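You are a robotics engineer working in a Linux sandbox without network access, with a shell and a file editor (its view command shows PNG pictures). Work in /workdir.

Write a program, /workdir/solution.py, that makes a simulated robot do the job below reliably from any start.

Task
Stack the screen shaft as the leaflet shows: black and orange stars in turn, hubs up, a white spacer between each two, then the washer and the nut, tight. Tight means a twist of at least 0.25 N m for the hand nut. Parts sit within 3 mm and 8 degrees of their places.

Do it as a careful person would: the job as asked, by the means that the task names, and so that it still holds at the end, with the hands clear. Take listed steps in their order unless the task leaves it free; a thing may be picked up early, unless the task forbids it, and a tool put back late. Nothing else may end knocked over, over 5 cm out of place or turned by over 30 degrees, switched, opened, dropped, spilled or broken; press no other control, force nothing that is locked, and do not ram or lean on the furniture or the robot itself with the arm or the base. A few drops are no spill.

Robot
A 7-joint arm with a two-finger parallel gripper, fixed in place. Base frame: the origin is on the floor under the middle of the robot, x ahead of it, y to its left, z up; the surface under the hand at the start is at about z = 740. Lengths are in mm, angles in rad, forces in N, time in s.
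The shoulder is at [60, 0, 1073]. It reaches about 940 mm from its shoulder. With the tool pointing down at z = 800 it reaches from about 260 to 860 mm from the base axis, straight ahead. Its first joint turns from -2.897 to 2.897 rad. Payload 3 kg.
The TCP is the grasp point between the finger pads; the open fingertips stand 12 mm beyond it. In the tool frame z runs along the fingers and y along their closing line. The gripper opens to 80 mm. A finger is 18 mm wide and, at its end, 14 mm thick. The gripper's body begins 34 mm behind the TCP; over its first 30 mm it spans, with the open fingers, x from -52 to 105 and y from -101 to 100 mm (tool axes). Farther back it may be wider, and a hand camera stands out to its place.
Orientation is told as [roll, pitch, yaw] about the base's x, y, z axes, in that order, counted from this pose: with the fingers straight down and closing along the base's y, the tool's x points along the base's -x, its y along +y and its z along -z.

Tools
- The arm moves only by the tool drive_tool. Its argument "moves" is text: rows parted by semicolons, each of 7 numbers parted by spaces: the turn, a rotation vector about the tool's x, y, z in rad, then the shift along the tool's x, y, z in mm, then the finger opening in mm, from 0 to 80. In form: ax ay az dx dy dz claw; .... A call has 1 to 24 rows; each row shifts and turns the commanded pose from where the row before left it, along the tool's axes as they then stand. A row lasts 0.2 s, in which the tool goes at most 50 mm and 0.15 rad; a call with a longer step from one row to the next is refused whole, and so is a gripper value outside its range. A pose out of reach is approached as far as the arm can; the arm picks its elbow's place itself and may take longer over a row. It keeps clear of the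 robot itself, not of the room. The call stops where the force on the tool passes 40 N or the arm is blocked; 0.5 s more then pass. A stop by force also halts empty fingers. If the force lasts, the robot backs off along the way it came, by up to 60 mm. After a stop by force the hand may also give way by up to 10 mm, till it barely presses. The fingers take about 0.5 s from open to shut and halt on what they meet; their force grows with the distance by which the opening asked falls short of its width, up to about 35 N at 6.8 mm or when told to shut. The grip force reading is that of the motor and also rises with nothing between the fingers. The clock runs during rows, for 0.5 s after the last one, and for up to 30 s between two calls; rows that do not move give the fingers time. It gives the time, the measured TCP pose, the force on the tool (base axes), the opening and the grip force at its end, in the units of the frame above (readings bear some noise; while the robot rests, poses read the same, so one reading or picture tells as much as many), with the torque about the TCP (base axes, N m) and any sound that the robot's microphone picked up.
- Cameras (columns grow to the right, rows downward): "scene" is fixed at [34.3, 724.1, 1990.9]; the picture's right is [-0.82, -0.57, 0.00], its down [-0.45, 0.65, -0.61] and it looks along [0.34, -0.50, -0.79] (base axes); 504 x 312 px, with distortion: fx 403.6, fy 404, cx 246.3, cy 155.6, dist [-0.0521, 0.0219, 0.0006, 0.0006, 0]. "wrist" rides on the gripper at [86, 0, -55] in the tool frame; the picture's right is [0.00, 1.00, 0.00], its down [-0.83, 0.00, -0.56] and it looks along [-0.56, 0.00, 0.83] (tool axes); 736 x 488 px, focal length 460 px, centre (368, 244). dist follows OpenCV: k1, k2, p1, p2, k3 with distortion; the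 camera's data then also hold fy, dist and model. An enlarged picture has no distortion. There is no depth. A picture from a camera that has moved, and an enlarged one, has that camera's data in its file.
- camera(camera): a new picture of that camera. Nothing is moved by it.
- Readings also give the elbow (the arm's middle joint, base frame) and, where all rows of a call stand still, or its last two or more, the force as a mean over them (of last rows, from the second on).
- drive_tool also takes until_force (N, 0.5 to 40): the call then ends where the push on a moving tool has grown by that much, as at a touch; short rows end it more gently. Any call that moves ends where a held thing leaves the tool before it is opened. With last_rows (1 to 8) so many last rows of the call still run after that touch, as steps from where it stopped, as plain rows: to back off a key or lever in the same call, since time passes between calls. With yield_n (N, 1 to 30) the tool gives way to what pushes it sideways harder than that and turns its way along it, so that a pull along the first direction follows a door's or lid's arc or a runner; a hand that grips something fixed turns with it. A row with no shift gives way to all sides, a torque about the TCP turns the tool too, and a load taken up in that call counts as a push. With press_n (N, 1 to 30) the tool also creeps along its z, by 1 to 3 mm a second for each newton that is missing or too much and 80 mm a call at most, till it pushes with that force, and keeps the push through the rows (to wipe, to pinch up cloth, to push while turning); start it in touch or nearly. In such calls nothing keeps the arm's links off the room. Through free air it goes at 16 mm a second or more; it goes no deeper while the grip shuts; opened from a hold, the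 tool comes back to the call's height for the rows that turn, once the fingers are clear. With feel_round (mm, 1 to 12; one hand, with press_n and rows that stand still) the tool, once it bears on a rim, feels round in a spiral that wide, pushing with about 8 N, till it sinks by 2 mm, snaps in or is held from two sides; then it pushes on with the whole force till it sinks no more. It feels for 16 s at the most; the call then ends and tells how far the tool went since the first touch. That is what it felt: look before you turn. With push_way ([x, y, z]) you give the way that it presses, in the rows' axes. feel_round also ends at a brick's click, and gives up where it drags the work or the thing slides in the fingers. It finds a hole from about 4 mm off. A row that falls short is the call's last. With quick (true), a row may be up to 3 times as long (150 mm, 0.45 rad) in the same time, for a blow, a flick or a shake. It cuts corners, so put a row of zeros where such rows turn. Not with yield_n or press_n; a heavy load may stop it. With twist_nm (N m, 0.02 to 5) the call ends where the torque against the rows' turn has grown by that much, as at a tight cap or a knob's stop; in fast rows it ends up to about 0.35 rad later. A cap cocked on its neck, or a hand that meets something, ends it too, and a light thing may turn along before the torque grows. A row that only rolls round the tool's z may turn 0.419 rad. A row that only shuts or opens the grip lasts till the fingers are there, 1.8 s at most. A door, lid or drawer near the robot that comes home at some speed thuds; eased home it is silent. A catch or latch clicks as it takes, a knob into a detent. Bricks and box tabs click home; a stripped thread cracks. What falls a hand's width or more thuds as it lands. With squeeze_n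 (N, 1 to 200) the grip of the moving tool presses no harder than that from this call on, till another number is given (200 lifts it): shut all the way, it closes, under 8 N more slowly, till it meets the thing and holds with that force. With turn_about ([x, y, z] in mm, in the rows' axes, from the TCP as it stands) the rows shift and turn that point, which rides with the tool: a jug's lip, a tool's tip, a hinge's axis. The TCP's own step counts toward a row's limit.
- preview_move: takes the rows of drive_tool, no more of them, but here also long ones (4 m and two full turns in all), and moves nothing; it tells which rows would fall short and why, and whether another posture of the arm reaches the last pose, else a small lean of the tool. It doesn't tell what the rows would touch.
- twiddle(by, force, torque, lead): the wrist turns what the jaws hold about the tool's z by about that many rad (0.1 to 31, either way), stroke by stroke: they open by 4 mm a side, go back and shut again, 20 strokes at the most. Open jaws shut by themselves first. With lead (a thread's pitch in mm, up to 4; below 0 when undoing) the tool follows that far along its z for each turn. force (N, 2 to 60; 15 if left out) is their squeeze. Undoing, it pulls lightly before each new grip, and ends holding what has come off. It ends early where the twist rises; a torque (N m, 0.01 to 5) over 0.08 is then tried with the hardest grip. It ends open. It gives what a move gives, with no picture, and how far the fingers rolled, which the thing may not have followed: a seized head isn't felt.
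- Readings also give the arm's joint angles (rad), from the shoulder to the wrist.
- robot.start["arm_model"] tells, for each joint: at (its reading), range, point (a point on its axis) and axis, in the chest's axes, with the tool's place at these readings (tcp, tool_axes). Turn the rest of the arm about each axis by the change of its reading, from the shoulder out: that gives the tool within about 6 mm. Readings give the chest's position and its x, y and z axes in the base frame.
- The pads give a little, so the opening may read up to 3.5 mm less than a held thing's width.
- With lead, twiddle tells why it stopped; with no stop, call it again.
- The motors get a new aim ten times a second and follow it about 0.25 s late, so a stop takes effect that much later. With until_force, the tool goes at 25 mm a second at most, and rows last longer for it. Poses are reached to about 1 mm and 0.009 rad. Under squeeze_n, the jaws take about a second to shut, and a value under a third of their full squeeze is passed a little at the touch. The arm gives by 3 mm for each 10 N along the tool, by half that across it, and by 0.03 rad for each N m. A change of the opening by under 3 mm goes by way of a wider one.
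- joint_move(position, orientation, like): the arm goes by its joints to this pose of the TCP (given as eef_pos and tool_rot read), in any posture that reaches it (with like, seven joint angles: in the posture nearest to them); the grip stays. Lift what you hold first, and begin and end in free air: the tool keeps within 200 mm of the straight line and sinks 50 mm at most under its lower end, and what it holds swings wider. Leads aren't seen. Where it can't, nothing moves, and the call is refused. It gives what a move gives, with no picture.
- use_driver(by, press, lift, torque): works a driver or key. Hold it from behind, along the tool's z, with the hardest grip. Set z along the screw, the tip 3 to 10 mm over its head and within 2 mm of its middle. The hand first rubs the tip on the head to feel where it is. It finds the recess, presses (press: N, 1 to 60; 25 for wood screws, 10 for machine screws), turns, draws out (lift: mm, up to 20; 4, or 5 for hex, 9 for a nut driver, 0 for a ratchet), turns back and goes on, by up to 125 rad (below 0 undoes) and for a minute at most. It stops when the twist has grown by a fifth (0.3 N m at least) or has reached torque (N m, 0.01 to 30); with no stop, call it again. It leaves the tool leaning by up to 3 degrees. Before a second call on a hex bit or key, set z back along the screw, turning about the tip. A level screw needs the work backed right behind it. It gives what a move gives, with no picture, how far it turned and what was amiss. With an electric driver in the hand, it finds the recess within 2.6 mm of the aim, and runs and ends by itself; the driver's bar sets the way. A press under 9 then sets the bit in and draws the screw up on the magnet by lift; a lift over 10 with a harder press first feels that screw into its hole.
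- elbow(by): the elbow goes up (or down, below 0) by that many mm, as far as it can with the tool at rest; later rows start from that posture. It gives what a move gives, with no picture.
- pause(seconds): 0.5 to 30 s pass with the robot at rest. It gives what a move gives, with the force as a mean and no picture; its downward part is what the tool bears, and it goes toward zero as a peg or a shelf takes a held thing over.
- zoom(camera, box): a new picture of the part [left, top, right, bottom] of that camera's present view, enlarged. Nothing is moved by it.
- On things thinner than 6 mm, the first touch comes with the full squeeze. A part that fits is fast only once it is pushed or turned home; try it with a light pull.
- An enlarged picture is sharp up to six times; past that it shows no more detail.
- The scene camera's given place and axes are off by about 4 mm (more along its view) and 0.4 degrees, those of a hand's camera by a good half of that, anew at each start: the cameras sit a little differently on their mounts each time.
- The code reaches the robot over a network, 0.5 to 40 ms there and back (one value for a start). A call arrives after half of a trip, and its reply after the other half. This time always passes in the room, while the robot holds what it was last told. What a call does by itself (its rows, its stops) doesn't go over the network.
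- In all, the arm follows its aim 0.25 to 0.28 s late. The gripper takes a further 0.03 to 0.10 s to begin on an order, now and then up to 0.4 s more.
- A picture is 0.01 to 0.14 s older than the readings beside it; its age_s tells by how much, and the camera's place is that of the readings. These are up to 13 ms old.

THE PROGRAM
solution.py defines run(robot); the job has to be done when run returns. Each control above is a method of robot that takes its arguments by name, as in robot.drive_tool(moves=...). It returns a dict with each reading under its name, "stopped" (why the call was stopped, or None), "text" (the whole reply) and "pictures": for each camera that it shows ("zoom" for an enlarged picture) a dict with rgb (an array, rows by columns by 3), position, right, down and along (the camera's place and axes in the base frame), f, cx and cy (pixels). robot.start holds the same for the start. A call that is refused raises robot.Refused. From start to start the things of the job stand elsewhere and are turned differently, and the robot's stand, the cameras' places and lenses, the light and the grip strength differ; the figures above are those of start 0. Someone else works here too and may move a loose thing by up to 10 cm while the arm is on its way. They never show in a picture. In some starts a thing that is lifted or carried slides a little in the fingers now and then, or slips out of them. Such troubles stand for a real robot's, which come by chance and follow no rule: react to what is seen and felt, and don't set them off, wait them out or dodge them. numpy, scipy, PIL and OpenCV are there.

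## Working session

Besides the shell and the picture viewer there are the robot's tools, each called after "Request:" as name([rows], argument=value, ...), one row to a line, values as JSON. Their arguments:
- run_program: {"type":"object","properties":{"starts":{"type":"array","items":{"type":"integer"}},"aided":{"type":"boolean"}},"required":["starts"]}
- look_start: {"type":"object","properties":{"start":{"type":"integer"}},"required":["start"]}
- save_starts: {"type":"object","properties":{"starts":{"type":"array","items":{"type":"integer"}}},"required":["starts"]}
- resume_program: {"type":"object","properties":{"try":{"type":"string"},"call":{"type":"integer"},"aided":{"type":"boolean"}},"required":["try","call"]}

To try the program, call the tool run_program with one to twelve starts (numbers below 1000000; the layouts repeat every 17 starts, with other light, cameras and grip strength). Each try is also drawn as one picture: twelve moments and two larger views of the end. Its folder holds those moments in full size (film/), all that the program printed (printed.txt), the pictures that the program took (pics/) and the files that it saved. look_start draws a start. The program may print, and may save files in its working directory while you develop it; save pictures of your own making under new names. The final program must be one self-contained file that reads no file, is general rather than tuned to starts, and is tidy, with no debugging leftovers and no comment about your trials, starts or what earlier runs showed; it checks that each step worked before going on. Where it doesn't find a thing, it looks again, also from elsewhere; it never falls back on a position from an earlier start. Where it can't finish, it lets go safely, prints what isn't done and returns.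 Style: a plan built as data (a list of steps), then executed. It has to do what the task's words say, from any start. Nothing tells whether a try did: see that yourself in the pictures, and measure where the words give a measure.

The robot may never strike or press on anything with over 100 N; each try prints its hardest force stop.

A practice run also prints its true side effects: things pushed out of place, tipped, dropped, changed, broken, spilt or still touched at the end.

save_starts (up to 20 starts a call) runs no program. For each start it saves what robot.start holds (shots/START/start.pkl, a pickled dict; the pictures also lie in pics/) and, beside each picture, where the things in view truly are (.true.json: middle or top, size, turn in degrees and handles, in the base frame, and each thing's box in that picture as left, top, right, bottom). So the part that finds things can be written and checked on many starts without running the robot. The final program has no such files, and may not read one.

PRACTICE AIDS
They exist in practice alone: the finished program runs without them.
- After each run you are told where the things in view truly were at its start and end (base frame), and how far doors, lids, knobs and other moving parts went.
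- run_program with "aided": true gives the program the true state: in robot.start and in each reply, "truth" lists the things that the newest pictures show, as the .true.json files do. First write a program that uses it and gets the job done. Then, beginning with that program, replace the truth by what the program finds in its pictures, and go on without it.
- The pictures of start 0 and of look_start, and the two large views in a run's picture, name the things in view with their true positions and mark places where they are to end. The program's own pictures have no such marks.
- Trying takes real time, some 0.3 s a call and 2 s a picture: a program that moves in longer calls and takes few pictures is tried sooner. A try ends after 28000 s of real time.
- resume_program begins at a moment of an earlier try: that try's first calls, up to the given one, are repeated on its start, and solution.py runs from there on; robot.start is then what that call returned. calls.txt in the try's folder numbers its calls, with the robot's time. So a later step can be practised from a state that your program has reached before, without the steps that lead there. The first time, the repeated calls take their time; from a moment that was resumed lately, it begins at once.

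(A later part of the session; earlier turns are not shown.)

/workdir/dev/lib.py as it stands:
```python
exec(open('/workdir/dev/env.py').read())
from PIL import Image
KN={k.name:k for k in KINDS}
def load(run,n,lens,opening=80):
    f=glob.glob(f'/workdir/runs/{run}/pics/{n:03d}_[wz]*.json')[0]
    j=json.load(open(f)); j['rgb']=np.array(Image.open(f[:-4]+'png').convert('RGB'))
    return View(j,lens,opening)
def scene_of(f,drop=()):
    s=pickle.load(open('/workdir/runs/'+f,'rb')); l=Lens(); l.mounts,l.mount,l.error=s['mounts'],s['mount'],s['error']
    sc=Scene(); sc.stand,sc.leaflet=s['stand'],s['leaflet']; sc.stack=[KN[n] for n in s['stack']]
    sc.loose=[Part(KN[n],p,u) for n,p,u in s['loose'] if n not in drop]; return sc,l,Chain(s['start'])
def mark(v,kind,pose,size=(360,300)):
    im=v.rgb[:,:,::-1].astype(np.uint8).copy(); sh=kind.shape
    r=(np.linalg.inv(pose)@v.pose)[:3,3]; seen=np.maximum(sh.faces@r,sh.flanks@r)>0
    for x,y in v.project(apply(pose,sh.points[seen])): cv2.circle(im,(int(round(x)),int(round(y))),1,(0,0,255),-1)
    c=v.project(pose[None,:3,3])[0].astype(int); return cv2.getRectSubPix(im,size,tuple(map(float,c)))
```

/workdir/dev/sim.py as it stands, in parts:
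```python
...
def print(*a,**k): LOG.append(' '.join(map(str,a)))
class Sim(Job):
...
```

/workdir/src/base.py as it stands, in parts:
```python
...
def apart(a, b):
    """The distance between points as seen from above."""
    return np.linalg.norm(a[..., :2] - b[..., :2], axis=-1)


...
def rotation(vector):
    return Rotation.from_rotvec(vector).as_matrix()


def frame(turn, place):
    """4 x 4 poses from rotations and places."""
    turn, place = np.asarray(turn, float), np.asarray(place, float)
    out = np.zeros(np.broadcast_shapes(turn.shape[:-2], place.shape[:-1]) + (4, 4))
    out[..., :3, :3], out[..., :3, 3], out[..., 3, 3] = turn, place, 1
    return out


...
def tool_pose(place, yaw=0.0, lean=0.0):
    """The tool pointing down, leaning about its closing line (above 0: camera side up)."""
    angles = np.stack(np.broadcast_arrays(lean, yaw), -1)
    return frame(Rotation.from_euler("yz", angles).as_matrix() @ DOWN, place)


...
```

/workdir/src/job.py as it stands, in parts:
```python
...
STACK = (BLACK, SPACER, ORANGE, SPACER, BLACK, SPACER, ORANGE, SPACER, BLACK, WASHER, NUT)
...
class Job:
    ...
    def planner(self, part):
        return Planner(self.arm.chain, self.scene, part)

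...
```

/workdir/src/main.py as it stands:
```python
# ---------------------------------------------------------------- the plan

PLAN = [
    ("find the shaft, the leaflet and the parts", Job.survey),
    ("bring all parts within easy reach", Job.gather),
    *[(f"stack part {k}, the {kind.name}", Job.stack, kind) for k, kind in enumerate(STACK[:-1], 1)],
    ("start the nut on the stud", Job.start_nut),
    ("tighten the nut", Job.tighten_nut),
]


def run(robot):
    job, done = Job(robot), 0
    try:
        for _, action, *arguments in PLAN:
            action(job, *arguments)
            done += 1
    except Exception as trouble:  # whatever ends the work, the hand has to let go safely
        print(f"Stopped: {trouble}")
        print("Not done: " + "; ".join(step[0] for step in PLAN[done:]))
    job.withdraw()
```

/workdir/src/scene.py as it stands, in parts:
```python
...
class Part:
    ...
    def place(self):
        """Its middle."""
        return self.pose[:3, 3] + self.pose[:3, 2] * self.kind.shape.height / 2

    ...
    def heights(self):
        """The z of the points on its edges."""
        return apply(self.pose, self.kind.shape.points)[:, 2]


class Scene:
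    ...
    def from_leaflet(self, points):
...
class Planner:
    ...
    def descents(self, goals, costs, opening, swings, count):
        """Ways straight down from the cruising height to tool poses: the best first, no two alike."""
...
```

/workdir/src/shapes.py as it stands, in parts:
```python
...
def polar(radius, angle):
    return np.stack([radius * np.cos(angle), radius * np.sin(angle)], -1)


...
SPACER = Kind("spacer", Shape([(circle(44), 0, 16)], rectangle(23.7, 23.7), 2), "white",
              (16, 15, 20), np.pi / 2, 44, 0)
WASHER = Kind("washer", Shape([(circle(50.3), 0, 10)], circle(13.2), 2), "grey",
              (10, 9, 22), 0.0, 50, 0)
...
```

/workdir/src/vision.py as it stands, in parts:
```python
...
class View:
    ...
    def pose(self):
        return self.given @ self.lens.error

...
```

```bash
cd /workdir; cat dev/sim.py dev/mc.py; nproc
```

```text
exec(open("/workdir/dev/lib.py").read())
for f in ['arm','job']: exec(compile(open(f'/workdir/src/{f}.py').read(),f,'exec'))
import builtins,copy as cp
LOG=[]
def print(*a,**k): LOG.append(' '.join(map(str,a)))
class Sim(Job):
    def __init__(s,run):
        s.scene,l,ch=scene_of(run+'/state00.pkl'); s.arm=type('A',(),{'chain':ch})(); s.lost_at=None; s.load=None
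        s.overview=[load(run,int(g.split('/')[-1][:3]),l,80) for g in sorted(glob.glob(f'/workdir/runs/{run}/pics/*_wrist.png'))[1:4]]
        s.events=[]
    def snap(s,part): s.events.append(([cp.copy(p) for p in s.scene.loose],s.scene.loose.index(part),list(s.scene.stack)))
    def shift(s,part,grip,way):
        s.snap(part); spot=way.poses[-1]@np.linalg.inv(grip.poses[-1])@part.pose
        s.scene.loose.remove(part); s.scene.loose.append(Part(part.kind,spot))
    def pick(s,part,grip): s.snap(part); s.scene.loose.remove(part); return True
    def carry(s,poses): return True
    def drag(s,part,*a):
        s.scene.loose.remove(part); s.scene.loose.append(Part(part.kind,shifted(part.pose,a[-1])))
    def all(s):
        s.gather()
        for k in STACK[len(s.scene.stack):]:
            for _ in range(12):
                if s.fetch(k) is not None: break
            else: raise Trouble('loop')
            s.scene.stack.append(k)
import os; os.environ['OMP_NUM_THREADS']=os.environ['OPENBLAS_NUM_THREADS']='1'
exec(open("/workdir/dev/sim.py").read())
from multiprocessing import Pool
N=int(sys.argv[1]); SEED=int(sys.argv[2])
def f(run):
    rng=np.random.default_rng([SEED,int(run.split('start')[1])]); LOG.clear(); t=time.time(); s=Sim(run); out=[]
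    try: s.all()
    except Trouble as e: builtins.print(run,'BASE FAIL',e,'\n'.join(LOG),flush=True); return
    ev=list(s.events); t=time.time()-t; worst=max(float(x.split('cost ')[1].split()[0]) for x in LOG if 'cost ' in x)
    fails=[]
    for i in range(N):
        loose,k,stack=ev[rng.integers(len(ev))]; sc=s.scene; sc.loose=[cp.copy(p) for p in loose]; sc.stack=list(stack); p=sc.loose[k]
        for _ in range(100):
            d=np.r_[polar(rng.uniform(50,100),rng.uniform(0,2*np.pi)),0]; q=(p.place+d)[None]
            if sc.from_leaflet(q)>p.radius+5 and sc.from_plate(q)>p.radius+5 and all(apart(q,o.place)>o.radius+p.radius+5 for o in sc.loose if o is not p): break
        p.pose=shifted(p.pose,d)@upright(0,0,0,rng.uniform(-.5,.5)); p.handy=False; keep=[cp.copy(x) for x in sc.loose]
        try:
            if not s.is_handy(p): s.gather()
        except Trouble as e:
            fails.append((p.kind.name,p.place[:2].round().tolist(),'r%d'%apart(p.place,s.arm.chain.shoulder),(p.place-sc.stand[:3,3])[:2].round().tolist(),len(stack),str(e)[-8:]))
            pickle.dump((run,[(x.kind.name,x.pose,x.handy) for x in keep],k,len(stack)),open(f'/tmp/mc/{run}_{SEED}_{i}.pkl','wb'))
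    builtins.print(run,'ok %d approaches %.0fs worst %.1f'%(len(ev),t,worst),fails,flush=True)
os.makedirs('/tmp/mc',exist_ok=True)
runs={}
for d in sorted(glob.glob('/workdir/runs/03[278]_*')): runs.setdefault(int(d.split('start')[1])%17,[]).append(d.split('/')[-1])
with Pool(2) as p: p.map(f,[v[-1-SEED%len(v)] for k,v in sorted(runs.items())],1)
2
```

```bash
cd /workdir; cat src/vision.py
```

```text
# ---------------------------------------------------------------- seeing

TINTS = {  # the logarithms of red and of blue over green, less the table's
    "table": (0.0, 0.0), "grey": (0.2, 0.16), "orange": (0.7, -0.3), "blue": (-0.1, 0.45)}
PAD_CORNERS = np.array([(9, -49.2, 7.8), (9, 49.2, 7.8)])  # of the open fingers, in the tool frame


def camera_pose(picture):
    axes = np.column_stack([picture["right"], picture["down"], picture["along"]])
    return frame(Rotation.from_matrix(axes).as_matrix(), picture["position"])


def look_up(image, pixels):
    """Values of an image at (rows x columns x 2) pixel positions; zero outside it."""
    return cv2.remap(image, pixels.astype(np.float32), None, cv2.INTER_LINEAR)


class View:
    """A picture from the hand camera. Its lens holds the camera's place on the tool."""

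    def __init__(self, picture, lens, opening):
        self.given, self.lens = camera_pose(picture), lens
        self.f, self.centre = picture["f"], np.array([picture["cx"], picture["cy"]]) - 0.5
        self.rgb = picture["rgb"].astype(np.float32)
        self.opening, self.free = opening, self._beside_fingers(opening)
        self.contrasts = {}

    @property
    def pose(self):
        return self.given @ self.lens.error

    @property
    def tool(self):
        return self.given @ np.linalg.inv(self.lens.mount)

    def project(self, points, pose=None):
        local = apply(np.linalg.inv(self.pose if pose is None else pose), points)
        return self.centre + self.f * local[..., :2] / np.maximum(local[..., 2:], 1.0)

    def scale(self, point):
        """Pixels per mm at a point."""
        return self.f / max(20.0, (point - self.pose[:3, 3]) @ self.pose[:3, 2])

    def _beside_fingers(self, opening):
        """The mask of the picture's pixels that the fingers leave free."""
        free = np.zeros(self.rgb.shape[:2], np.float32)
        free[3:-3, 3:-3] = 1
        for side in (-1, 1):
            for sections in (((13, 11, 16), (-12, 12, 18)), ((-8, 12, 18), (-34, 13, 32))):
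                corners = [(x, side * (opening / 2 + y), z) for z, half, thick in sections
                           for x in (-half, half) for y in (-1.5, thick)]
                pixels = self.project(np.array(corners), self.lens.mount @ self.lens.error)
                cv2.fillConvexPoly(free, cv2.convexHull(pixels.astype(np.int32)), 0.0)
        return free

    @cached_property
    def colours(self):
        """A mask for each colour class. Tint and brightness are taken against the table's."""
        log = np.log(cv2.GaussianBlur(self.rgb, (0, 0), 0.7) + 5)
        tint, light = log[..., ::2] - log[..., 1:2], log.mean(2)
        green = (tint.max(2) < -0.05) & (tint.sum(2) < -0.2) & (self.free > 0)
        if green.sum() < 500:
            green = self.free > 0
        tint -= np.median(tint[green], 0)
        light -= np.percentile(light[green], 60)
        nearest = np.argmin([np.linalg.norm(tint - t, axis=2) for t in TINTS.values()], 0)
        masks = {name: nearest == k for k, name in enumerate(TINTS)}
        masks["white"] = masks["grey"] & (light > 0.2)
        masks["black"] = masks["grey"] & (light < 0.05)
        masks["table"] &= light < 0.45
        return {name: mask * self.free for name, mask in masks.items()}

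    def ground_grid(self, z, area, cell):
        """The points of a level plane over an area (x0, x1, y0, y1), and their pixels."""
        x, y = np.meshgrid(np.arange(*area[:2], cell), np.arange(*area[2:], cell))
        points = np.stack([x, y, np.full_like(x, z)], -1)
        return points, self.project(points)

    def contrast(self, blur):
        """The tensor (xx, xy, yy) of relative colour change, at a blur in pixels."""
        blur = 2 ** (round(2 * np.log2(max(blur, 0.7))) / 2)
        if blur not in self.contrasts:
            log = np.log(cv2.GaussianBlur(self.rgb, (0, 0), blur) + 10)
            dy, dx = (2.5 * blur * d for d in np.gradient(log, axis=(0, 1)))
            tensor = np.stack([(dx * dx).sum(2), (dx * dy).sum(2), (dy * dy).sum(2)], -1)
            self.contrasts[blur] = (tensor * self.free[..., None]).astype(np.float32)
        return self.contrasts[blur]

    def outline(self, shape, pose, chosen):
        """Pixels and picture normals of chosen edge points, for one pose or many."""
        points, tangents = shape.points[chosen], shape.tangents[chosen]
        pixels = self.project(apply(pose, points))
        along = self.project(apply(pose, points + 0.2 * tangents)) - pixels
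        along /= np.linalg.norm(along, axis=-1, keepdims=True) + 1e-9
        return pixels, along[..., ::-1] * (1, -1)

    def in_sight(self, shape, pose):
        """Which edge points of a thing this picture can show."""
        eye = (np.linalg.inv(pose) @ self.pose)[:3, 3]
        points = apply(pose, shape.points)
        pixels, sideways = self.project(points), apply(np.linalg.inv(self.tool), points)[:, 1]
        inside = ((pixels > 4) & (pixels < np.array(self.rgb.shape[1::-1]) - 5)).all(1)
        clear = (look_up(self.free, pixels[None])[0] > 0.99) | (np.abs(sideways) < self.opening / 2 + 1)
        return shape.exposed(eye) & inside & clear


class Lens:
    """The hand camera's given place on the tool, and the error of that place."""

    def __init__(self):
        self.mounts, self.mount, self.error = [], np.eye(4), np.eye(4)

    def note(self, tool, picture):
        self.mounts.append(np.linalg.inv(tool) @ camera_pose(picture))
        mean = np.mean(self.mounts, 0)
        self.mount = frame(Rotation.from_matrix(mean[:3, :3]).as_matrix(), mean[:3, 3])


def nudged(pose, by, about=None):
    """A pose after a shift and a turn (six numbers) in its own frame, or in another one."""
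    move = frame(rotation(by[..., 3:]), by[..., :3])
    return pose @ move if about is None else about @ move @ np.linalg.inv(about) @ pose


def edge_strength(view, shape, poses, chosen, blur):
    """For each pose and chosen edge point, how clear an edge (0 to 1) the picture has there."""
    pixels, normals = view.outline(shape, poses, chosen)
    xx, xy, yy = np.moveaxis(look_up(view.contrast(blur * view.scale(poses[0, :3, 3])), pixels), -1, 0)
    nx, ny = np.moveaxis(normals, -1, 0)
    across = np.maximum(0, nx * nx * xx + 2 * nx * ny * xy + ny * ny * yy)
    strength = np.sqrt(np.maximum(0, 3 * across - 2 * (xx + yy)))
    return strength / (strength + 0.3)


def search(view, shape, pose, reach, count=2000, about=None):
    """The pose within a reach (six half ranges) whose upper edges lie best on the picture's."""
    random = np.random.default_rng(0)
    upper = np.flatnonzero(shape.weights >= 1)
    upper = upper[::1 + len(upper) // 150]
    best = np.zeros((1, 6))
    for share, blur, keep in ((1.0, 1.4, 12), (0.2, 0.9, 6), (0.07, 0.5, 1)):
        tries = best[np.arange(count) % len(best)]
        tries[len(best):] += share * reach * random.uniform(-1, 1, (count - len(best), 6))
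        score = edge_strength(view, shape, nudged(pose, tries, about), upper, blur) @ shape.weights[upper]
        best = tries[np.argsort(-score)[:keep]]
        count = max(400, count // 3)
    return nudged(pose, best[0], about)


def edge_support(views, shape, poses, blur):
    """For poses of a part, at any tilt, the mean strength of the edges that face the camera."""
    chosen = np.arange(0, len(shape.points), 1 + len(shape.points) // 130)
    total, count = 0, 0
    for view in views:
        eyes = (np.linalg.inv(poses) @ view.pose)[:, :3, 3]
        seen = np.maximum(eyes @ shape.faces[chosen].T, eyes @ shape.flanks[chosen].T) > 0
        total += (edge_strength(view, shape, poses, chosen, blur) * seen).sum(1)
        count += seen.sum(1)
    return total / count


def fit_tumbled(views, kind, middle, floor):
    """The pose of a part that lies anyhow near a point, and how well the pictures bear it out.

    It may rest on a floor, or on something higher."""
    shape, random, count = kind.shape, np.random.default_rng(0), 30000
    if kind in STARS:  # a star rests nearly level, and its middle is less sure
        best = nudged(upright(*middle), random.uniform(-1, 1, (count, 6)) * (5, 5, 8, 0.3, 0.3, np.pi / 4))
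    else:
        best = frame(Rotation.random(count, random).as_matrix(), middle)
        tilt = tilt_of(best[::2])
        best[::2, 2, 3] = floor + shape.radius * np.sin(tilt) + shape.height / 2 * np.abs(np.cos(tilt))
    to_foot = upright(0, 0, -shape.height / 2)
    for shift, turn, blur, keep in ((5, 0, 2.0, 200), (3, 0.25, 1.4, 50), (1.5, 0.12, 0.9, 12),
                                    (0.7, 0.05, 0.5, 4), (0.3, 0.02, 0.35, 1)):
        nudges = random.uniform(-1, 1, (count, 6)) * np.repeat((shift, turn), 3)
        tries = nudged(best[np.arange(count) % len(best)], nudges)
        scores = edge_support(views, shape, tries @ to_foot, blur)
        best, count = tries[np.argsort(-scores)[:keep]], int(0.4 * count)
    return best[0] @ to_foot, scores.max()


class Match:
    """For each visible edge point of a thing, the edge beside it in a picture."""

    def __init__(self, view, shape, pose, reach):
        self.view = view
        seen = view.in_sight(shape, pose)
        self.share = seen[shape.weights >= 1].mean()
        self.points, self.rank = shape.points[seen], shape.weights[seen]
        self.normals, self.places, self.weights = np.zeros((0, 2)), np.zeros(0), np.zeros(0)
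        if seen.any():
            self._find_edges(*view.outline(shape, pose, seen), reach)

    def _find_edges(self, pixels, normals, reach):
        offsets = np.arange(-reach - 1.5, reach + 1.6, 0.5)
        lines = pixels[:, None] + offsets[:, None] * normals[:, None]
        sideways = normals[:, None, ::-1] * (1, -1)
        profile = sum(look_up(self.view.rgb, lines + k * sideways) for k in (-1, 0, 1)) / 3
        change = np.linalg.norm(profile[:, 4:] - profile[:, :-4], axis=2)
        relative = change / (np.linalg.norm(profile[:, 4:] + profile[:, :-4], axis=2) / 2 + 15)
        left, mid, right = change[:, :-2], change[:, 1:-1], change[:, 2:]
        offsets, relative = offsets[3:-3], relative[:, 1:-1]
        merit = ((mid >= left) & (mid > right)) * relative * np.exp(-(offsets / reach) ** 2)
        k = np.arange(len(pixels)), merit.argmax(1)
        between_samples = 0.25 * (right - left)[k] / np.maximum((2 * mid - left - right)[k], 1e-6)
        strength = relative[k] * (merit[k] > 0)
        self.normals = normals
        self.places = (pixels * normals).sum(1) + offsets[k[1]] + np.clip(between_samples, -1, 1)
        self.weights = strength ** 2 / (strength ** 2 + 0.08 ** 2)

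    def misfit(self, pose, camera=None):
        """Pixels from the model's edges to the picture's."""
        pixels = self.view.project(apply(pose, self.points), camera)
        return (pixels * self.normals).sum(1) - self.places

    def support(self, pose):
        """The share of the visible upper edges that the picture bears out."""
        upper = self.rank >= 1
        close = np.abs(self.misfit(pose)) < 0.9 + 0.2 * self.view.scale(pose[:3, 3])
        return float((self.weights * close)[upper].mean()) if upper.sum() > 12 else 0.0


def least_misfit(misfit, weights, spread, tolerance, rounds=4):
    """Robust least squares about zero, with a prior spread for each unknown (0: fixed)."""
    free = np.flatnonzero(spread)
    x = np.zeros(len(spread))
    now = misfit(x)
    steps = 0.01 * np.diag(spread)[free]
    slopes = np.array([(misfit(step) - now) / 0.01 for step in steps])
    for _ in range(rounds):
        left = now + x[free] @ slopes
        trust = slopes * weights / (1 + (left / tolerance) ** 2)
        x[free] = -np.linalg.solve(trust @ slopes.T + np.eye(len(free)), trust @ now)
    return x * spread


def refine(views, shape, pose, spread, about=None):
    """Fit a thing's edges to pictures. Returns its pose and how well the best one bears it out."""
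    for mm, tolerance in ((1.5, 1.5), (1.0, 1.0), (0.5, 0.6), (0.5, 0.6)):
        matches = [Match(v, shape, pose, max(2.0, mm * v.scale(pose[:3, 3]))) for v in views]
        weights = np.concatenate([m.weights * m.rank for m in matches])
        if weights.sum() < 5:
            return pose, 0.0
        pose = nudged(pose, least_misfit(
            lambda x: np.concatenate([m.misfit(nudged(pose, x, about)) for m in matches]),
            weights, spread, tolerance), about)
    return pose, max(m.support(pose) * min(1.0, m.share / 0.35) for m in matches)


def level(shift, turn):
    """Six half ranges for a thing that lies flat."""
    return np.array([shift, shift, 0, 0, 0, turn])


def fit_lying(view, kind, pose, shift=10.0):
    """The pose of a part that lies flat near a pose, at any turn, and its support."""
    pose = search(view, kind.shape, pose, level(shift, kind.period / 2))
    turns = (0, np.pi / 4) if kind in STARS else (0,)  # a star's arms leave the hole's turn open
    spread = level(3, 0.1 if kind.period else 0)
    fits = [refine([view], kind.shape, pose @ upright(0, 0, 0, t), spread) for t in turns]
    return max(fits, key=lambda fit: fit[1])


def find_lying(view, kind, place):
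    """As fit_lying, for a part that is not known yet: its top has to show its colour too."""
    pose, support = fit_lying(view, kind, upright(*place))
    return pose, support * (shows_face(view, kind, pose) > 0.6)


def fit_held(view, kind, grasp):
    """The pose in the tool frame of a part between the pads, near a former one, and its support.

    The part may have slid, turned, or swung about the closing line; a small swing is not trusted."""
    tool, turn = view.tool, 0.2 if kind.period else 0
    spread, best = np.array([2, 0.3, 2, 0, 0, turn / 6]), (tool @ grasp, 0.0)
    for reach, count in (((2, 0.5, 2, 0, 0, turn / 4), 1000), ((12, 0.5, 12, 0.02, 0.4, turn), 20000)):
        pose = search(view, kind.shape, tool @ grasp, np.array(reach), count, tool)
        straight = refine([view], kind.shape, pose, spread, tool)
        swung = refine([view], kind.shape, straight[0], spread + (0, 0, 0, 0.005, 0.03, 0), tool)
        fit = swung if np.linalg.norm((swung[0] - straight[0])[:3, 2]) > 0.03 else straight
        best = fit if fit[1] > best[1] + 0.05 else best
        if best[1] > 0.75:
            break
    return np.linalg.inv(tool) @ best[0], best[1]


def ring_share(mask, known, inner, outer, cell):
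    """For each cell, the share of a ring round it that a mask covers, of what is known."""
    span = np.arange(-int(outer / cell), int(outer / cell) + 1) * cell
    radius = np.hypot(*np.meshgrid(span, span))
    ring = ((radius >= inner) & (radius <= outer)).astype(np.float32)
    covered, seen = (cv2.filter2D(m, -1, ring / ring.sum(), borderType=cv2.BORDER_REPLICATE)
                     for m in (mask, known))
    return covered / np.maximum(seen, 0.75)


def peaks(score, points, least, spacing):
    """The points of a score's highest peaks, no two of them close together."""
    score, found = score.copy(), []
    while score.max() > least and len(found) < 8:
        found.append(points[np.unravel_index(score.argmax(), score.shape)])
        score[np.linalg.norm(points - found[-1], axis=-1) < spacing] = 0
    return found


def spots_like(view, kind, table, mask, cell=2.5):
    """Places on the table where a picture, within a mask, shows the colour and size of a kind of part."""
    height, inner, outer = kind.face
    points, pixels = view.ground_grid(table + height, WORKSPACE, cell)
    own, green, known = (look_up(m, pixels) for m in
                         (view.colours[kind.colour] * mask, view.colours["table"], view.free))
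    rim = kind.shape.radius
    score = ring_share(own, known, inner, outer, cell)
    score *= 1 - ring_share(own, known, rim + 5, rim + 14, cell)
    score *= ring_share(green, known, rim + 2, rim + 20, cell) > 0.3
    return peaks(score, points, 0.45, rim)


def small_blobs(view, table, mask, cell=2.5):
    """Places on the table where a mask has a patch as large as a small part, however that lies."""
    points, pixels = view.ground_grid(table + 15, WORKSPACE, cell)
    patch, known = look_up(mask, pixels), look_up(view.free, pixels)
    around = ring_share(patch + 1 - known, np.ones_like(known), 32, 46, cell)
    return peaks(ring_share(patch, known, 0, 22, cell) - 1.3 * around, points, 0.22, 70)


def blob_middle(views, masks, place, radius):
    """The point near a place that lies best within a blob of that radius in all masks."""
    points = place + np.mgrid[-40:41:2, -40:41:2, -12:30:2].reshape(3, 41, -1).transpose(1, 2, 0)
    score = np.prod([look_up(cv2.GaussianBlur(mask, (0, 0), 0.55 * radius * view.scale(place)),
                             view.project(points)) for view, mask in zip(views, masks)], 0)
    return points[np.unravel_index(score.argmax(), score.shape)]


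def shows_face(view, kind, pose):
    """How much of a part's top has its colour."""
    ring = np.c_[circle(2 * kind.face[1] + 3), np.full(48, kind.shape.height)]
    pixels = view.project(apply(pose, ring))[None]
    return look_up(view.colours[kind.colour], pixels).sum() / max(look_up(view.free, pixels).sum(), 12)


def find_stand(views, table, cell=3.0):
    """The pose of the shaft's stand, from its blue plate; None if no picture shows it."""
    for view in views:
        points, pixels = view.ground_grid(table + 8, WORKSPACE, cell)
        blue, known = look_up(view.colours["blue"], pixels), look_up(view.free, pixels)
        green = look_up(view.colours["table"], pixels)
        score = ring_share(blue, known, 34, 50, cell) * (ring_share(green, known, 95, 115, cell) > 0.5)
        for x, y, _ in peaks(score, points, 0.45, 120):
            middle = points[(blue > 0.5) & (np.hypot(points[..., 0] - x, points[..., 1] - y) < 110)]
            pose = upright(*(middle.min(0) + middle.max(0))[:2] / 2, table)
            pose = search(view, STAND, pose, level(14, np.pi / 2), 8000)
            pose, support = refine([view], STAND, pose, level(3, 0.05))
            if support > 0.55:
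                return pose
    return None


def find_leaflet(views, table):
    """The pose of the middle of the leaflet's foot, x pointing behind it; None if not seen."""
    def sheet(across, up):
        behind, above = (LEAFLET_FOOT + np.outer(up, unit(LEAFLET_TOP - LEAFLET_FOOT))).T
        return np.c_[behind, across, above]

    def border(inset):
        foot, side = np.linspace(-195, 195, 21), np.linspace(15, 150, 8)
        return np.vstack([sheet(foot, np.full(21, inset))] + [
            sheet(np.full(8, s * (LEAFLET_WIDTH / 2 - inset)), side) for s in (-1, 1)])

    def score(poses, inset):
        total = 0
        for view in views:
            paper = view.colours["white"] - view.colours["table"]
            inner, outer = (look_up(paper, view.project(apply(poses, border(d)))) for d in (inset, -inset))
            total = total + (inner - outer).mean(1)
        return total

    centres = []
    for view in views:
        points, pixels = view.ground_grid(table + 60, (300, 1400, -900, 900), 8.0)
        white = cv2.blur(look_up(view.colours["white"], pixels), (15, 15))
        centres += peaks(white, points, 0.6, 150)
    if not centres:
        return None
    random = np.random.default_rng(0)
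    best = np.array([(x, y, np.arctan2(y, x) / 2) for x, y, _ in centres])
    for reach, inset in (((150, 200, 0.8), 30), ((40, 60, 0.15), 14), ((12, 20, 0.05), 6), ((4, 6, 0.02), 3)):
        tries = best[np.arange(6000) % len(best)] + random.uniform(-1, 1, (6000, 3)) * reach
        scores = score(upright(tries[:, 0], tries[:, 1], table, tries[:, 2]), inset)
        best = tries[np.argsort(-scores)[:15]]
    x, y, yaw = best.mean(0)
    return upright(x, y, table, yaw) if scores.max() > 0.9 else None


def sightings(view, shape, pose, heights):
    """Pixels (height, column, row) at which a picture shows points on the axis of a thing."""
    if view.in_sight(shape, pose)[shape.weights >= 1].mean() < 0.45:
        return []
    tilt = 0.015 * (len(heights) > 1)
    pose = search(view, shape, pose, np.array([8, 8, 0, tilt, tilt, 0.01]), 2000 if tilt else 500)
    pose, support = refine([view], shape, pose, np.array([3, 3, 4, tilt, tilt, 0.02]))
    pixels = view.project(apply(pose, np.outer(heights, UP)))
    shown = look_up(view.free, pixels[None])[0] > 0.99
    return list(np.c_[heights, pixels][shown]) if support > 0.6 else []


def pad_corners(views):
    """Pixels at which pictures show the outer corners of the open fingers' dark pads."""
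    light = np.mean([np.log(view.rgb.mean(2) + 10) for view in views], 0)
    view, along = views[0], np.linspace(0, 1, 12)[:, None]
    grid = np.stack(np.meshgrid(*[np.linspace(-1, 1, 41)] * 2), -1).reshape(-1, 1, 2)
    pixels = view.project(PAD_CORNERS, view.lens.mount)
    for corner, pixel in zip(PAD_CORNERS, pixels):
        inward = np.array([(0, -np.sign(corner[1]), 0), (0, 0, -1)])
        edges = corner + np.vstack([(1 + 6 * along) * inward[0], (2 + 12 * along) * inward[1]])
        across, shift = np.repeat(inward[::-1], len(along), 0), np.zeros(2)
        for reach, depth, darkness in ((36, 1.0, 1.5), (4, 0.2, 1.0)):
            tries = shift + reach * grid
            inner, outer = (look_up(light, tries + view.project(edges + d * across, view.lens.mount))
                            for d in (depth, -depth))
            shift = tries[(outer - darkness * inner).mean(1).argmax(), 0]
        pixel += shift
    return pixels


def calibrate(lens, views, things):
    """Fit the camera's error, the table's height and the things' places to all pictures.

    A thing is a shape, its pose and the heights of its marks. Returns the new poses."""
    seen = [(k, n, *sighting) for k, thing in enumerate(things) for n, view in enumerate(views)
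            for sighting in sightings(view, *thing)]
    thing, picture = np.array(seen, int)[:, :2].T
    marks, pixels = np.array(seen)[:, 2, None, None] * UP, np.array(seen)[:, 3:]
    poses, given = np.array([pose for _, pose, _ in things]), np.array([view.given for view in views])
    pixels = np.vstack([pixels, pad_corners(views)])
    spread = np.concatenate([(2.5, 2.5, 2.5, 0.005, 0.005, 0.005, 1.0)] + [(10, 10)] * len(things)
                            + [(0.3, 0.3, 0.3, 0.001, 0.001, 0.001)] * len(views))

    def unpack(x):
        moves, sways = np.split(x[7:], [2 * len(things)])
        error = nudged(lens.error, x[:6])
        placed = shifted(poses, np.c_[moves.reshape(-1, 2), np.full(len(things), x[6])])
        return error, placed, nudged(given @ error, sways.reshape(-1, 6))

    def misfit(x):
        error, placed, cameras = unpack(x)
        shown = views[0].project(apply(placed[thing], marks), cameras[picture])[:, 0]
        return (np.vstack([shown, views[0].project(PAD_CORNERS, lens.mount @ error)]) - pixels).ravel()

    x = least_misfit(misfit, np.full(pixels.size, 6.0), spread, 0.8, 20)
    r=misfit(x); print('   calib n',len(seen),'mad %.2f max %.1f'%(np.median(abs(r)),abs(r).max()), r[-4:].round(1))  #DBG
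    lens.error, poses, _ = unpack(x)
    return poses
```

```bash
cd /workdir; cat dev/lib.py dev/res.sh dev/x_run.py dev/final.sh dev/x_rim.py; cat /tmp/mc0.txt
```

```text
exec(open('/workdir/dev/env.py').read())
from PIL import Image
KN={k.name:k for k in KINDS}
def load(run,n,lens,opening=80):
    f=glob.glob(f'/workdir/runs/{run}/pics/{n:03d}_[wz]*.json')[0]
    j=json.load(open(f)); j['rgb']=np.array(Image.open(f[:-4]+'png').convert('RGB'))
    return View(j,lens,opening)
def scene_of(f,drop=()):
    s=pickle.load(open('/workdir/runs/'+f,'rb')); l=Lens(); l.mounts,l.mount,l.error=s['mounts'],s['mount'],s['error']
    sc=Scene(); sc.stand,sc.leaflet=s['stand'],s['leaflet']; sc.stack=[KN[n] for n in s['stack']]
    sc.loose=[Part(KN[n],p,u) for n,p,u in s['loose'] if n not in drop]; return sc,l,Chain(s['start'])
def mark(v,kind,pose,size=(360,300)):
    im=v.rgb[:,:,::-1].astype(np.uint8).copy(); sh=kind.shape
    r=(np.linalg.inv(pose)@v.pose)[:3,3]; seen=np.maximum(sh.faces@r,sh.flanks@r)>0
    for x,y in v.project(apply(pose,sh.points[seen])): cv2.circle(im,(int(round(x)),int(round(y))),1,(0,0,255),-1)
    c=v.project(pose[None,:3,3])[0].astype(int); return cv2.getRectSubPix(im,size,tuple(map(float,c)))
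#!/bin/bash
# usage: res.sh state.pkl script.py
cd /workdir; echo "STATE='$(base64 -w0 $1)'" > /tmp/state.py; dev/build.sh src/job.py /tmp/state.py dev/x_res.py $2
VERBOSE=False
import pickle,time,os
import builtins
np.set_printoptions(suppress=True)
def print(*a,**k):
    builtins.print(*a,**k,file=open('log.txt','a'))
    if str(a[0]).startswith(('TROUBLE','The ')): builtins.print(*a)
def save(job,name):
    sc=job.scene
    pickle.dump(dict(stand=sc.stand,leaflet=sc.leaflet,loose=[(p.kind.name,p.pose,p.support) for p in sc.loose],stack=[k.name for k in sc.stack],
      mounts=job.arm.lens.mounts,mount=job.arm.lens.mount,error=job.arm.lens.error,aim=job.arm.aim,claw=job.arm.claw,time=job.arm.reply['time'],
      start={k:job.arm.robot.start[k] for k in ('arm_model','chest position','chest axes')}),open(name+'.pkl','wb'))
def run(robot):
    job=Job(robot)
    steps=[('survey',job.survey),('gather',job.gather)]+[(k.name,lambda k=k:job.stack(k)) for k in STACK[:-1]]+[('start nut',job.start_nut),('tighten',job.tighten_nut)]
    log=[]
    try:
        for i,(n,f) in enumerate(steps):
            t=time.time(); f(); log.append('%s %.0f'%(n[:2],time.time()-t)); save(job,'state%02d'%i)
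    except Trouble as e:
        save(job,'trouble'); print('TROUBLE',n,e,job.arm.reply['time'])
    job.withdraw(); print('real',*log)
#!/bin/bash
cd /workdir; dev/build.sh src/job.py src/main.py
python - <<'P'
import re,ast
s=''.join(l for l in open('/workdir/solution.py') if '#DBG' not in l)
s=re.sub(r'\n{3,}(    )',r'\n\n\1',s); s=re.sub(r'\n{4,}','\n\n\n',s).rstrip()+'\n'
ast.parse(s); open('/workdir/solution.py','w').write(s)
P
VERBOSE=False
def tip(job,part):
    """dev: grip at lean 0.8, set down at lean -0.75, which stands the part on its rim"""
    pl=job.planner(part); best=None
    yaw=yaw_towards(part.place-job.arm.chain.shoulder)+np.pi/2
    global grips
    keep=grips
    def g(part,leans):
        p,c=keep(part,leans); return p,c+3*np.abs(wrap(yaw_of(p)-yaw))
    grips=g; grip=pl.grip(((0.8,0),),8); grips=keep
    print('tip',grip.dbg)
    assert job.pick(part,grip)
    arm=job.arm; arm.glide(shifted(arm.aim,120*UP))
    y=yaw_of(arm.aim); p=arm.aim[:3,3].copy()
    print(arm.glide(tool_pose(p,y,-0.72)),arm.reply['text'][-200:] if arm.reply['stopped'] else '')
    p[2]=job.scene.table+40; arm.glide(tool_pose(p,y,-0.72)); p[2]-=25; arm.glide(tool_pose(p,y,-0.72),until_force=3)
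    job.let_go(); print('left at',arm.pose[:3,3])
def run(robot):
    job=restore(robot); arm=job.arm; sc=job.scene
    job.overview=job.lookouts(LOOKOUTS[0])
    for p in sc.loose: p.handy=True
    for kind,xy in ((WASHER,(423,376)),(SPACER,(663,-284))):
        part=min(sc.loose,key=lambda p:apart(p.place,np.array(xy)))
        if kind is SPACER:
            pl=job.planner(part); grip=pl.any_grip(); job.shift(part,grip,pl.to_table(grip,np.array([(380,-380,sc.table)]))); part=sc.loose[-1]
        tip(job,part)
        try: job.gather()
        except Trouble as e: print('TROUBLE',e); break
    job.withdraw()
038_start51 ok 13 approaches 40s worst 1.4 []
038_start86 ok 14 approaches 50s worst 2.7 []
038_start87 ok 14 approaches 44s worst 0.8 []
038_start72 ok 15 approaches 62s worst 4.2 []
038_start71 ok 16 approaches 72s worst 3.4 [('spacer', [960.0, -367.0], 'r972', [321.0, -316.0], 0, 'e spacer'), ('nut', [891.0, 394.0], 'r919', [251.0, 444.0], 0, ' the nut')]
037_start39 ok 14 approaches 51s worst 1.7 []
038_start57 ok 14 approaches 47s worst 2.0 [('spacer', [843.0, -439.0], 'r897', [253.0, -339.0], 0, 'e spacer')]
037_start41 ok 13 approaches 40s worst 3.6 [('spacer', [814.0, -489.0], 'r898', [174.0, -389.0], 7, 'e spacer')]
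```

```bash
cd /workdir; for i in $(seq 56); do pgrep -f mc.py >/dev/null || break; sleep 10; done; cat /tmp/mc0.txt
```

```text
038_start51 ok 13 approaches 40s worst 1.4 []
038_start86 ok 14 approaches 50s worst 2.7 []
038_start87 ok 14 approaches 44s worst 0.8 []
038_start72 ok 15 approaches 62s worst 4.2 []
038_start71 ok 16 approaches 72s worst 3.4 [('spacer', [960.0, -367.0], 'r972', [321.0, -316.0], 0, 'e spacer'), ('nut', [891.0, 394.0], 'r919', [251.0, 444.0], 0, ' the nut')]
037_start39 ok 14 approaches 51s worst 1.7 []
038_start57 ok 14 approaches 47s worst 2.0 [('spacer', [843.0, -439.0], 'r897', [253.0, -339.0], 0, 'e spacer')]
037_start41 ok 13 approaches 40s worst 3.6 [('spacer', [814.0, -489.0], 'r898', [174.0, -389.0], 7, 'e spacer')]
037_start42 ok 13 approaches 41s worst 1.1 [('washer', [726.0, -45.0], 'r667', [86.0, 5.0], 0, 'e washer')]
038_start77 ok 14 approaches 43s worst 2.9 [('spacer', [930.0, -333.0], 'r931', [291.0, -283.0], 0, 'e spacer')]
038_start61 ok 14 approaches 62s worst 3.2 [('spacer', [770.0, -20.0], 'r710', [80.0, -20.0], 0, 'e spacer')]
037_start45 ok 14 approaches 60s worst 5.0 [('black star', [925.0, 290.0], 'r912', [235.0, 239.0], 4, 'ack star')]
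037_start46 ok 13 approaches 40s worst 0.9 []
038_start81 ok 14 approaches 45s worst 4.9 []
037_start48 ok 13 approaches 38s worst 1.7 []
038_start67 ok 13 approaches 40s worst 0.6 []
038_start83 ok 15 approaches 54s worst 3.7 [('nut', [923.0, 267.0], 'r902', [232.0, 217.0], 0, ' the nut')]

real	18m32.109s
user	34m15.556s
sys	0m33.821s
```

```bash
cd /workdir; mkdir -p bak/src_039 && cp src/*.py bak/src_039/; cat dev/env.py; ls /tmp/mc
cat > /tmp/t_draw.py <<'E'
import os; os.environ['OMP_NUM_THREADS']=os.environ['OPENBLAS_NUM_THREADS']='1'
exec(open("/workdir/dev/sim.py").read())
import builtins
def cases():
    for f in sorted(glob.glob('/tmp/mc/*.pkl')):
        run,loose,k,n=pickle.load(open(f,'rb')); s=Sim(run)
        s.scene.loose=[Part(KN[a],p,handy=h) for a,p,h in loose]; s.scene.stack=list(STACK[:n]); yield f,s,s.scene.loose[k]
    for run,kind,xy in (('038_start83',WASHER,(801,46)),('038_start77',SPACER,(803,-529))):
        s=Sim(run); p=min([p for p in s.scene.loose if p.kind is kind],key=lambda p:apart(p.place,np.array(xy))); p.pose[:2,3]=xy; yield run,s,p
def tips(part,rolls):
    yaw,lean,roll,short=np.array([(t,l,r,sh) for t in np.arange(36)*np.pi/18 for l in (-0.3,-0.15,0,0.15,0.3,0.45,0.6,0.72,0.85) for r in rolls for sh in (0,16)]).T
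    P=tool_pose(np.c_[part.place[:2]+short[:,None]*polar(1,yaw),np.full(len(yaw),part.heights.max())],yaw,lean)
    P=P@frame(rotation(np.c_[roll,0*roll,0*roll]),(0,0,0))@frame(np.eye(3),np.c_[9*np.sign(lean),0*lean,-12+0*lean])
    return P,np.abs(lean)+2*np.abs(roll)
if __name__=='__main__':
  for f,s,p in cases():
    builtins.print(f,p.kind.name,p.place.round(),'r%d'%apart(p.place,s.arm.chain.shoulder),'leaflet %d'%s.scene.from_leaflet(p.place[None])[0])
    for rolls in ((0,),(-.3,.3)):
        t=time.time(); R=s.planner(p).descents(*tips(p,rolls),0,8,300)
        builtins.print('   ',rolls,len(R),'%.1fs'%(time.time()-t),[r.dbg.split(' q ')[0] for r in R[:2]])
E
python /tmp/t_draw.py
```

```text
import pickle,time,sys,glob
for f in ['head','base','shapes','kin','vision','scene']: exec(compile(open(f'/workdir/src/{f}.py').read(),f,'exec'))
np.set_printoptions(precision=2,suppress=True,linewidth=200)
def pose_of(r): return frame(Rotation.from_euler('xyz',r['tool_rot']).as_matrix()@DOWN,r['eef_pos'])
def draw(view,items,k=2,gain=1.0):
    im=cv2.resize(np.clip(view.rgb[:,:,::-1]*gain*(0.6+0.4*view.free[...,None]),0,255).astype('u1'),None,fx=k,fy=k,interpolation=cv2.INTER_CUBIC)
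    for shape,pose in items:
        s=view.in_sight(shape,pose)
        for (u,v),w in zip(view.project(apply(pose,shape.points[s])),shape.weights[s]):
            cv2.circle(im,(int((u+.5)*k),int((v+.5)*k)),1,(0,0,255) if w>=1 else (255,255,0),-1)
    return im
def kind_of(t):
    n=t['name']
    if 'screen star' in n: return BLACK if max(t['size'])<128 else ORANGE
    return {'star spacer':SPACER,'end washer':WASHER,'hand nut':NUT}.get(n)
import json
ST=[(590,-50),(590,0),(590,-100),(640,-50),(690,0),(590,50),(590,-100),(640,-100),(640,-50),(640,-50),(690,0),(690,50),(590,100),(640,0),(640,0),(690,50),(590,0)]
LF=[(816,-10,0),(788,-88,-2),(818,-57,1),(871,-62,1),(923,-18,-1),(825,49,0),(820,-56,-1),(837,-187,-8),(842,0,-1),(872,-43,-1.6),(916,-3,0),(894,-55,-8),(822,92,-1.5),(855,-97,4),(860,-25,0),(873,-38,-8),(759,-117,2)]
def true_scene(s):
    st=pickle.load(open(f'/workdir/shots/{s}/start.pkl','rb')); sc=Scene()
    T=json.load(open(f'/workdir/shots/{s}/pics/000_scene.true.json'))['things']
    sc.loose=[Part(kind_of(t),upright(*t['centre'][:2],740,np.radians(t['yaw']))) for t in T if kind_of(t)]
    sc.stand=upright(*ST[s],740); sc.leaflet=upright(*LF[s][:2],740,np.radians(LF[s][2]))
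    return st,sc
037_start41_0_20.pkl
037_start42_0_15.pkl
037_start45_0_10.pkl
038_start57_0_15.pkl
038_start61_0_15.pkl
038_start71_0_16.pkl
038_start71_0_8.pkl
038_start77_0_7.pkl
038_start83_0_2.pkl
/tmp/mc/037_start41_0_20.pkl spacer [ 814. -489.  748.] r898 leaflet 93
    (0,) 5 1.3s ['room 2.01 slack 0.10 swing 4 cost 2.47 yaw 3.14 lean 0.85', 'room 2.01 slack 0.12 swing 6 cost 2.69 yaw 3.14 lean 0.85']
    (-0.3, 0.3) 10 1.7s ['room 2.04 slack 0.18 swing 1 cost 2.35 yaw -3.02 lean 0.85', 'room 2.04 slack 0.31 swing 3 cost 2.51 yaw -3.02 lean 0.85']
/tmp/mc/037_start42_0_15.pkl washer [726. -45. 745.] r667 leaflet 98
    (0,) 16 6.4s ['room 0.86 slack 0.66 swing 4 cost 1.66 yaw 1.05 lean 0.30', 'room 0.83 slack 0.83 swing 0 cost 1.68 yaw 1.05 lean 0.45']
    (-0.3, 0.3) 25 11.1s ['room 1.06 slack 0.58 swing 3 cost 1.32 yaw -0.61 lean 0.30', 'room 1.06 slack 0.26 swing 6 cost 2.18 yaw -0.61 lean 0.30']
/tmp/mc/037_start45_0_10.pkl black star [925. 290. 752.] r912 leaflet 136
    (0,) 9 1.0s ['room 1.90 slack 0.34 swing 0 cost 1.55 yaw -2.79 lean 0.85', 'room 2.38 slack 0.33 swing 0 cost 1.56 yaw -2.97 lean 0.85']
    (-0.3, 0.3) 11 1.5s ['room 1.72 slack 0.34 swing 0 cost 2.18 yaw -2.94 lean 0.72', 'room 2.23 slack 0.33 swing 0 cost 2.25 yaw -3.11 lean 0.72']
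/tmp/mc/038_start57_0_15.pkl spacer [ 843. -439.  748.] r897 leaflet 172
    (0,) 20 1.6s ['room 1.80 slack 0.42 swing 0 cost 0.97 yaw 2.62 lean 0.72', 'room 1.55 slack 0.42 swing 1 cost 1.09 yaw 2.44 lean 0.72']
    (-0.3, 0.3) 30 2.2s ['room 2.07 slack 0.40 swing 0 cost 1.54 yaw 2.27 lean 0.60', 'room 1.76 slack 0.38 swing 0 cost 1.57 yaw 2.79 lean 0.60']
/tmp/mc/038_start61_0_15.pkl spacer [770. -20. 747.] r710 leaflet 131
    (0,) 15 5.8s ['room 1.07 slack 0.65 swing 0 cost 0.81 yaw -1.40 lean 0.72', 'room 1.07 slack 0.63 swing 2 cost 1.04 yaw -1.40 lean 0.72']
    (-0.3, 0.3) 28 10.1s ['room 1.00 slack 0.57 swing 0 cost 1.45 yaw -1.54 lean 0.72', 'room 1.00 slack 0.55 swing 2 cost 1.68 yaw -1.54 lean 0.72']
/tmp/mc/038_start71_0_16.pkl nut [891. 394. 750.] r919 leaflet 248
    (0,) 0 0.5s []
    (-0.3, 0.3) 0 0.8s []
/tmp/mc/038_start71_0_8.pkl spacer [ 960. -367.  748.] r972 leaflet 95
    (0,) 0 0.4s []
    (-0.3, 0.3) 0 0.7s []
/tmp/mc/038_start77_0_7.pkl spacer [ 930. -333.  748.] r931 leaflet 80
    (0,) 0 0.4s []
    (-0.3, 0.3) 0 0.7s []
/tmp/mc/038_start83_0_2.pkl nut [923. 267. 750.] r902 leaflet 99
    (0,) 16 1.4s ['room 1.64 slack 0.38 swing 0 cost 1.20 yaw 3.14 lean 0.72', 'room 2.28 slack 0.35 swing 0 cost 1.40 yaw 2.97 lean 0.85']
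    (-0.3, 0.3) 31 2.2s ['room 1.69 slack 0.38 swing 0 cost 1.77 yaw 2.99 lean 0.72', 'room 1.72 slack 0.38 swing 1 cost 1.92 yaw -2.99 lean 0.72']
038_start83 washer [801.  46. 745.] r742 leaflet 67
    (0,) 0 6.0s []
    (-0.3, 0.3) 17 8.8s ['room 0.63 slack 0.49 swing 4 cost 3.61 yaw 0.96 lean 0.30', 'room 0.63 slack 0.58 swing 2 cost 3.70 yaw 1.01 lean 0.45']
038_start77 spacer [ 803. -529.  748.] r912 leaflet 282
    (0,) 6 0.6s ['room 5.66 slack 0.32 swing 0 cost 1.74 yaw 2.44 lean 0.85', 'room 5.96 slack 0.31 swing 0 cost 1.78 yaw 2.62 lean 0.85']
    (-0.3, 0.3) 5 0.9s ['room 5.13 slack 0.30 swing 0 cost 2.42 yaw 2.39 lean 0.85', 'room 5.62 slack 0.31 swing 0 cost 2.44 yaw 2.56 lean 0.85']
```

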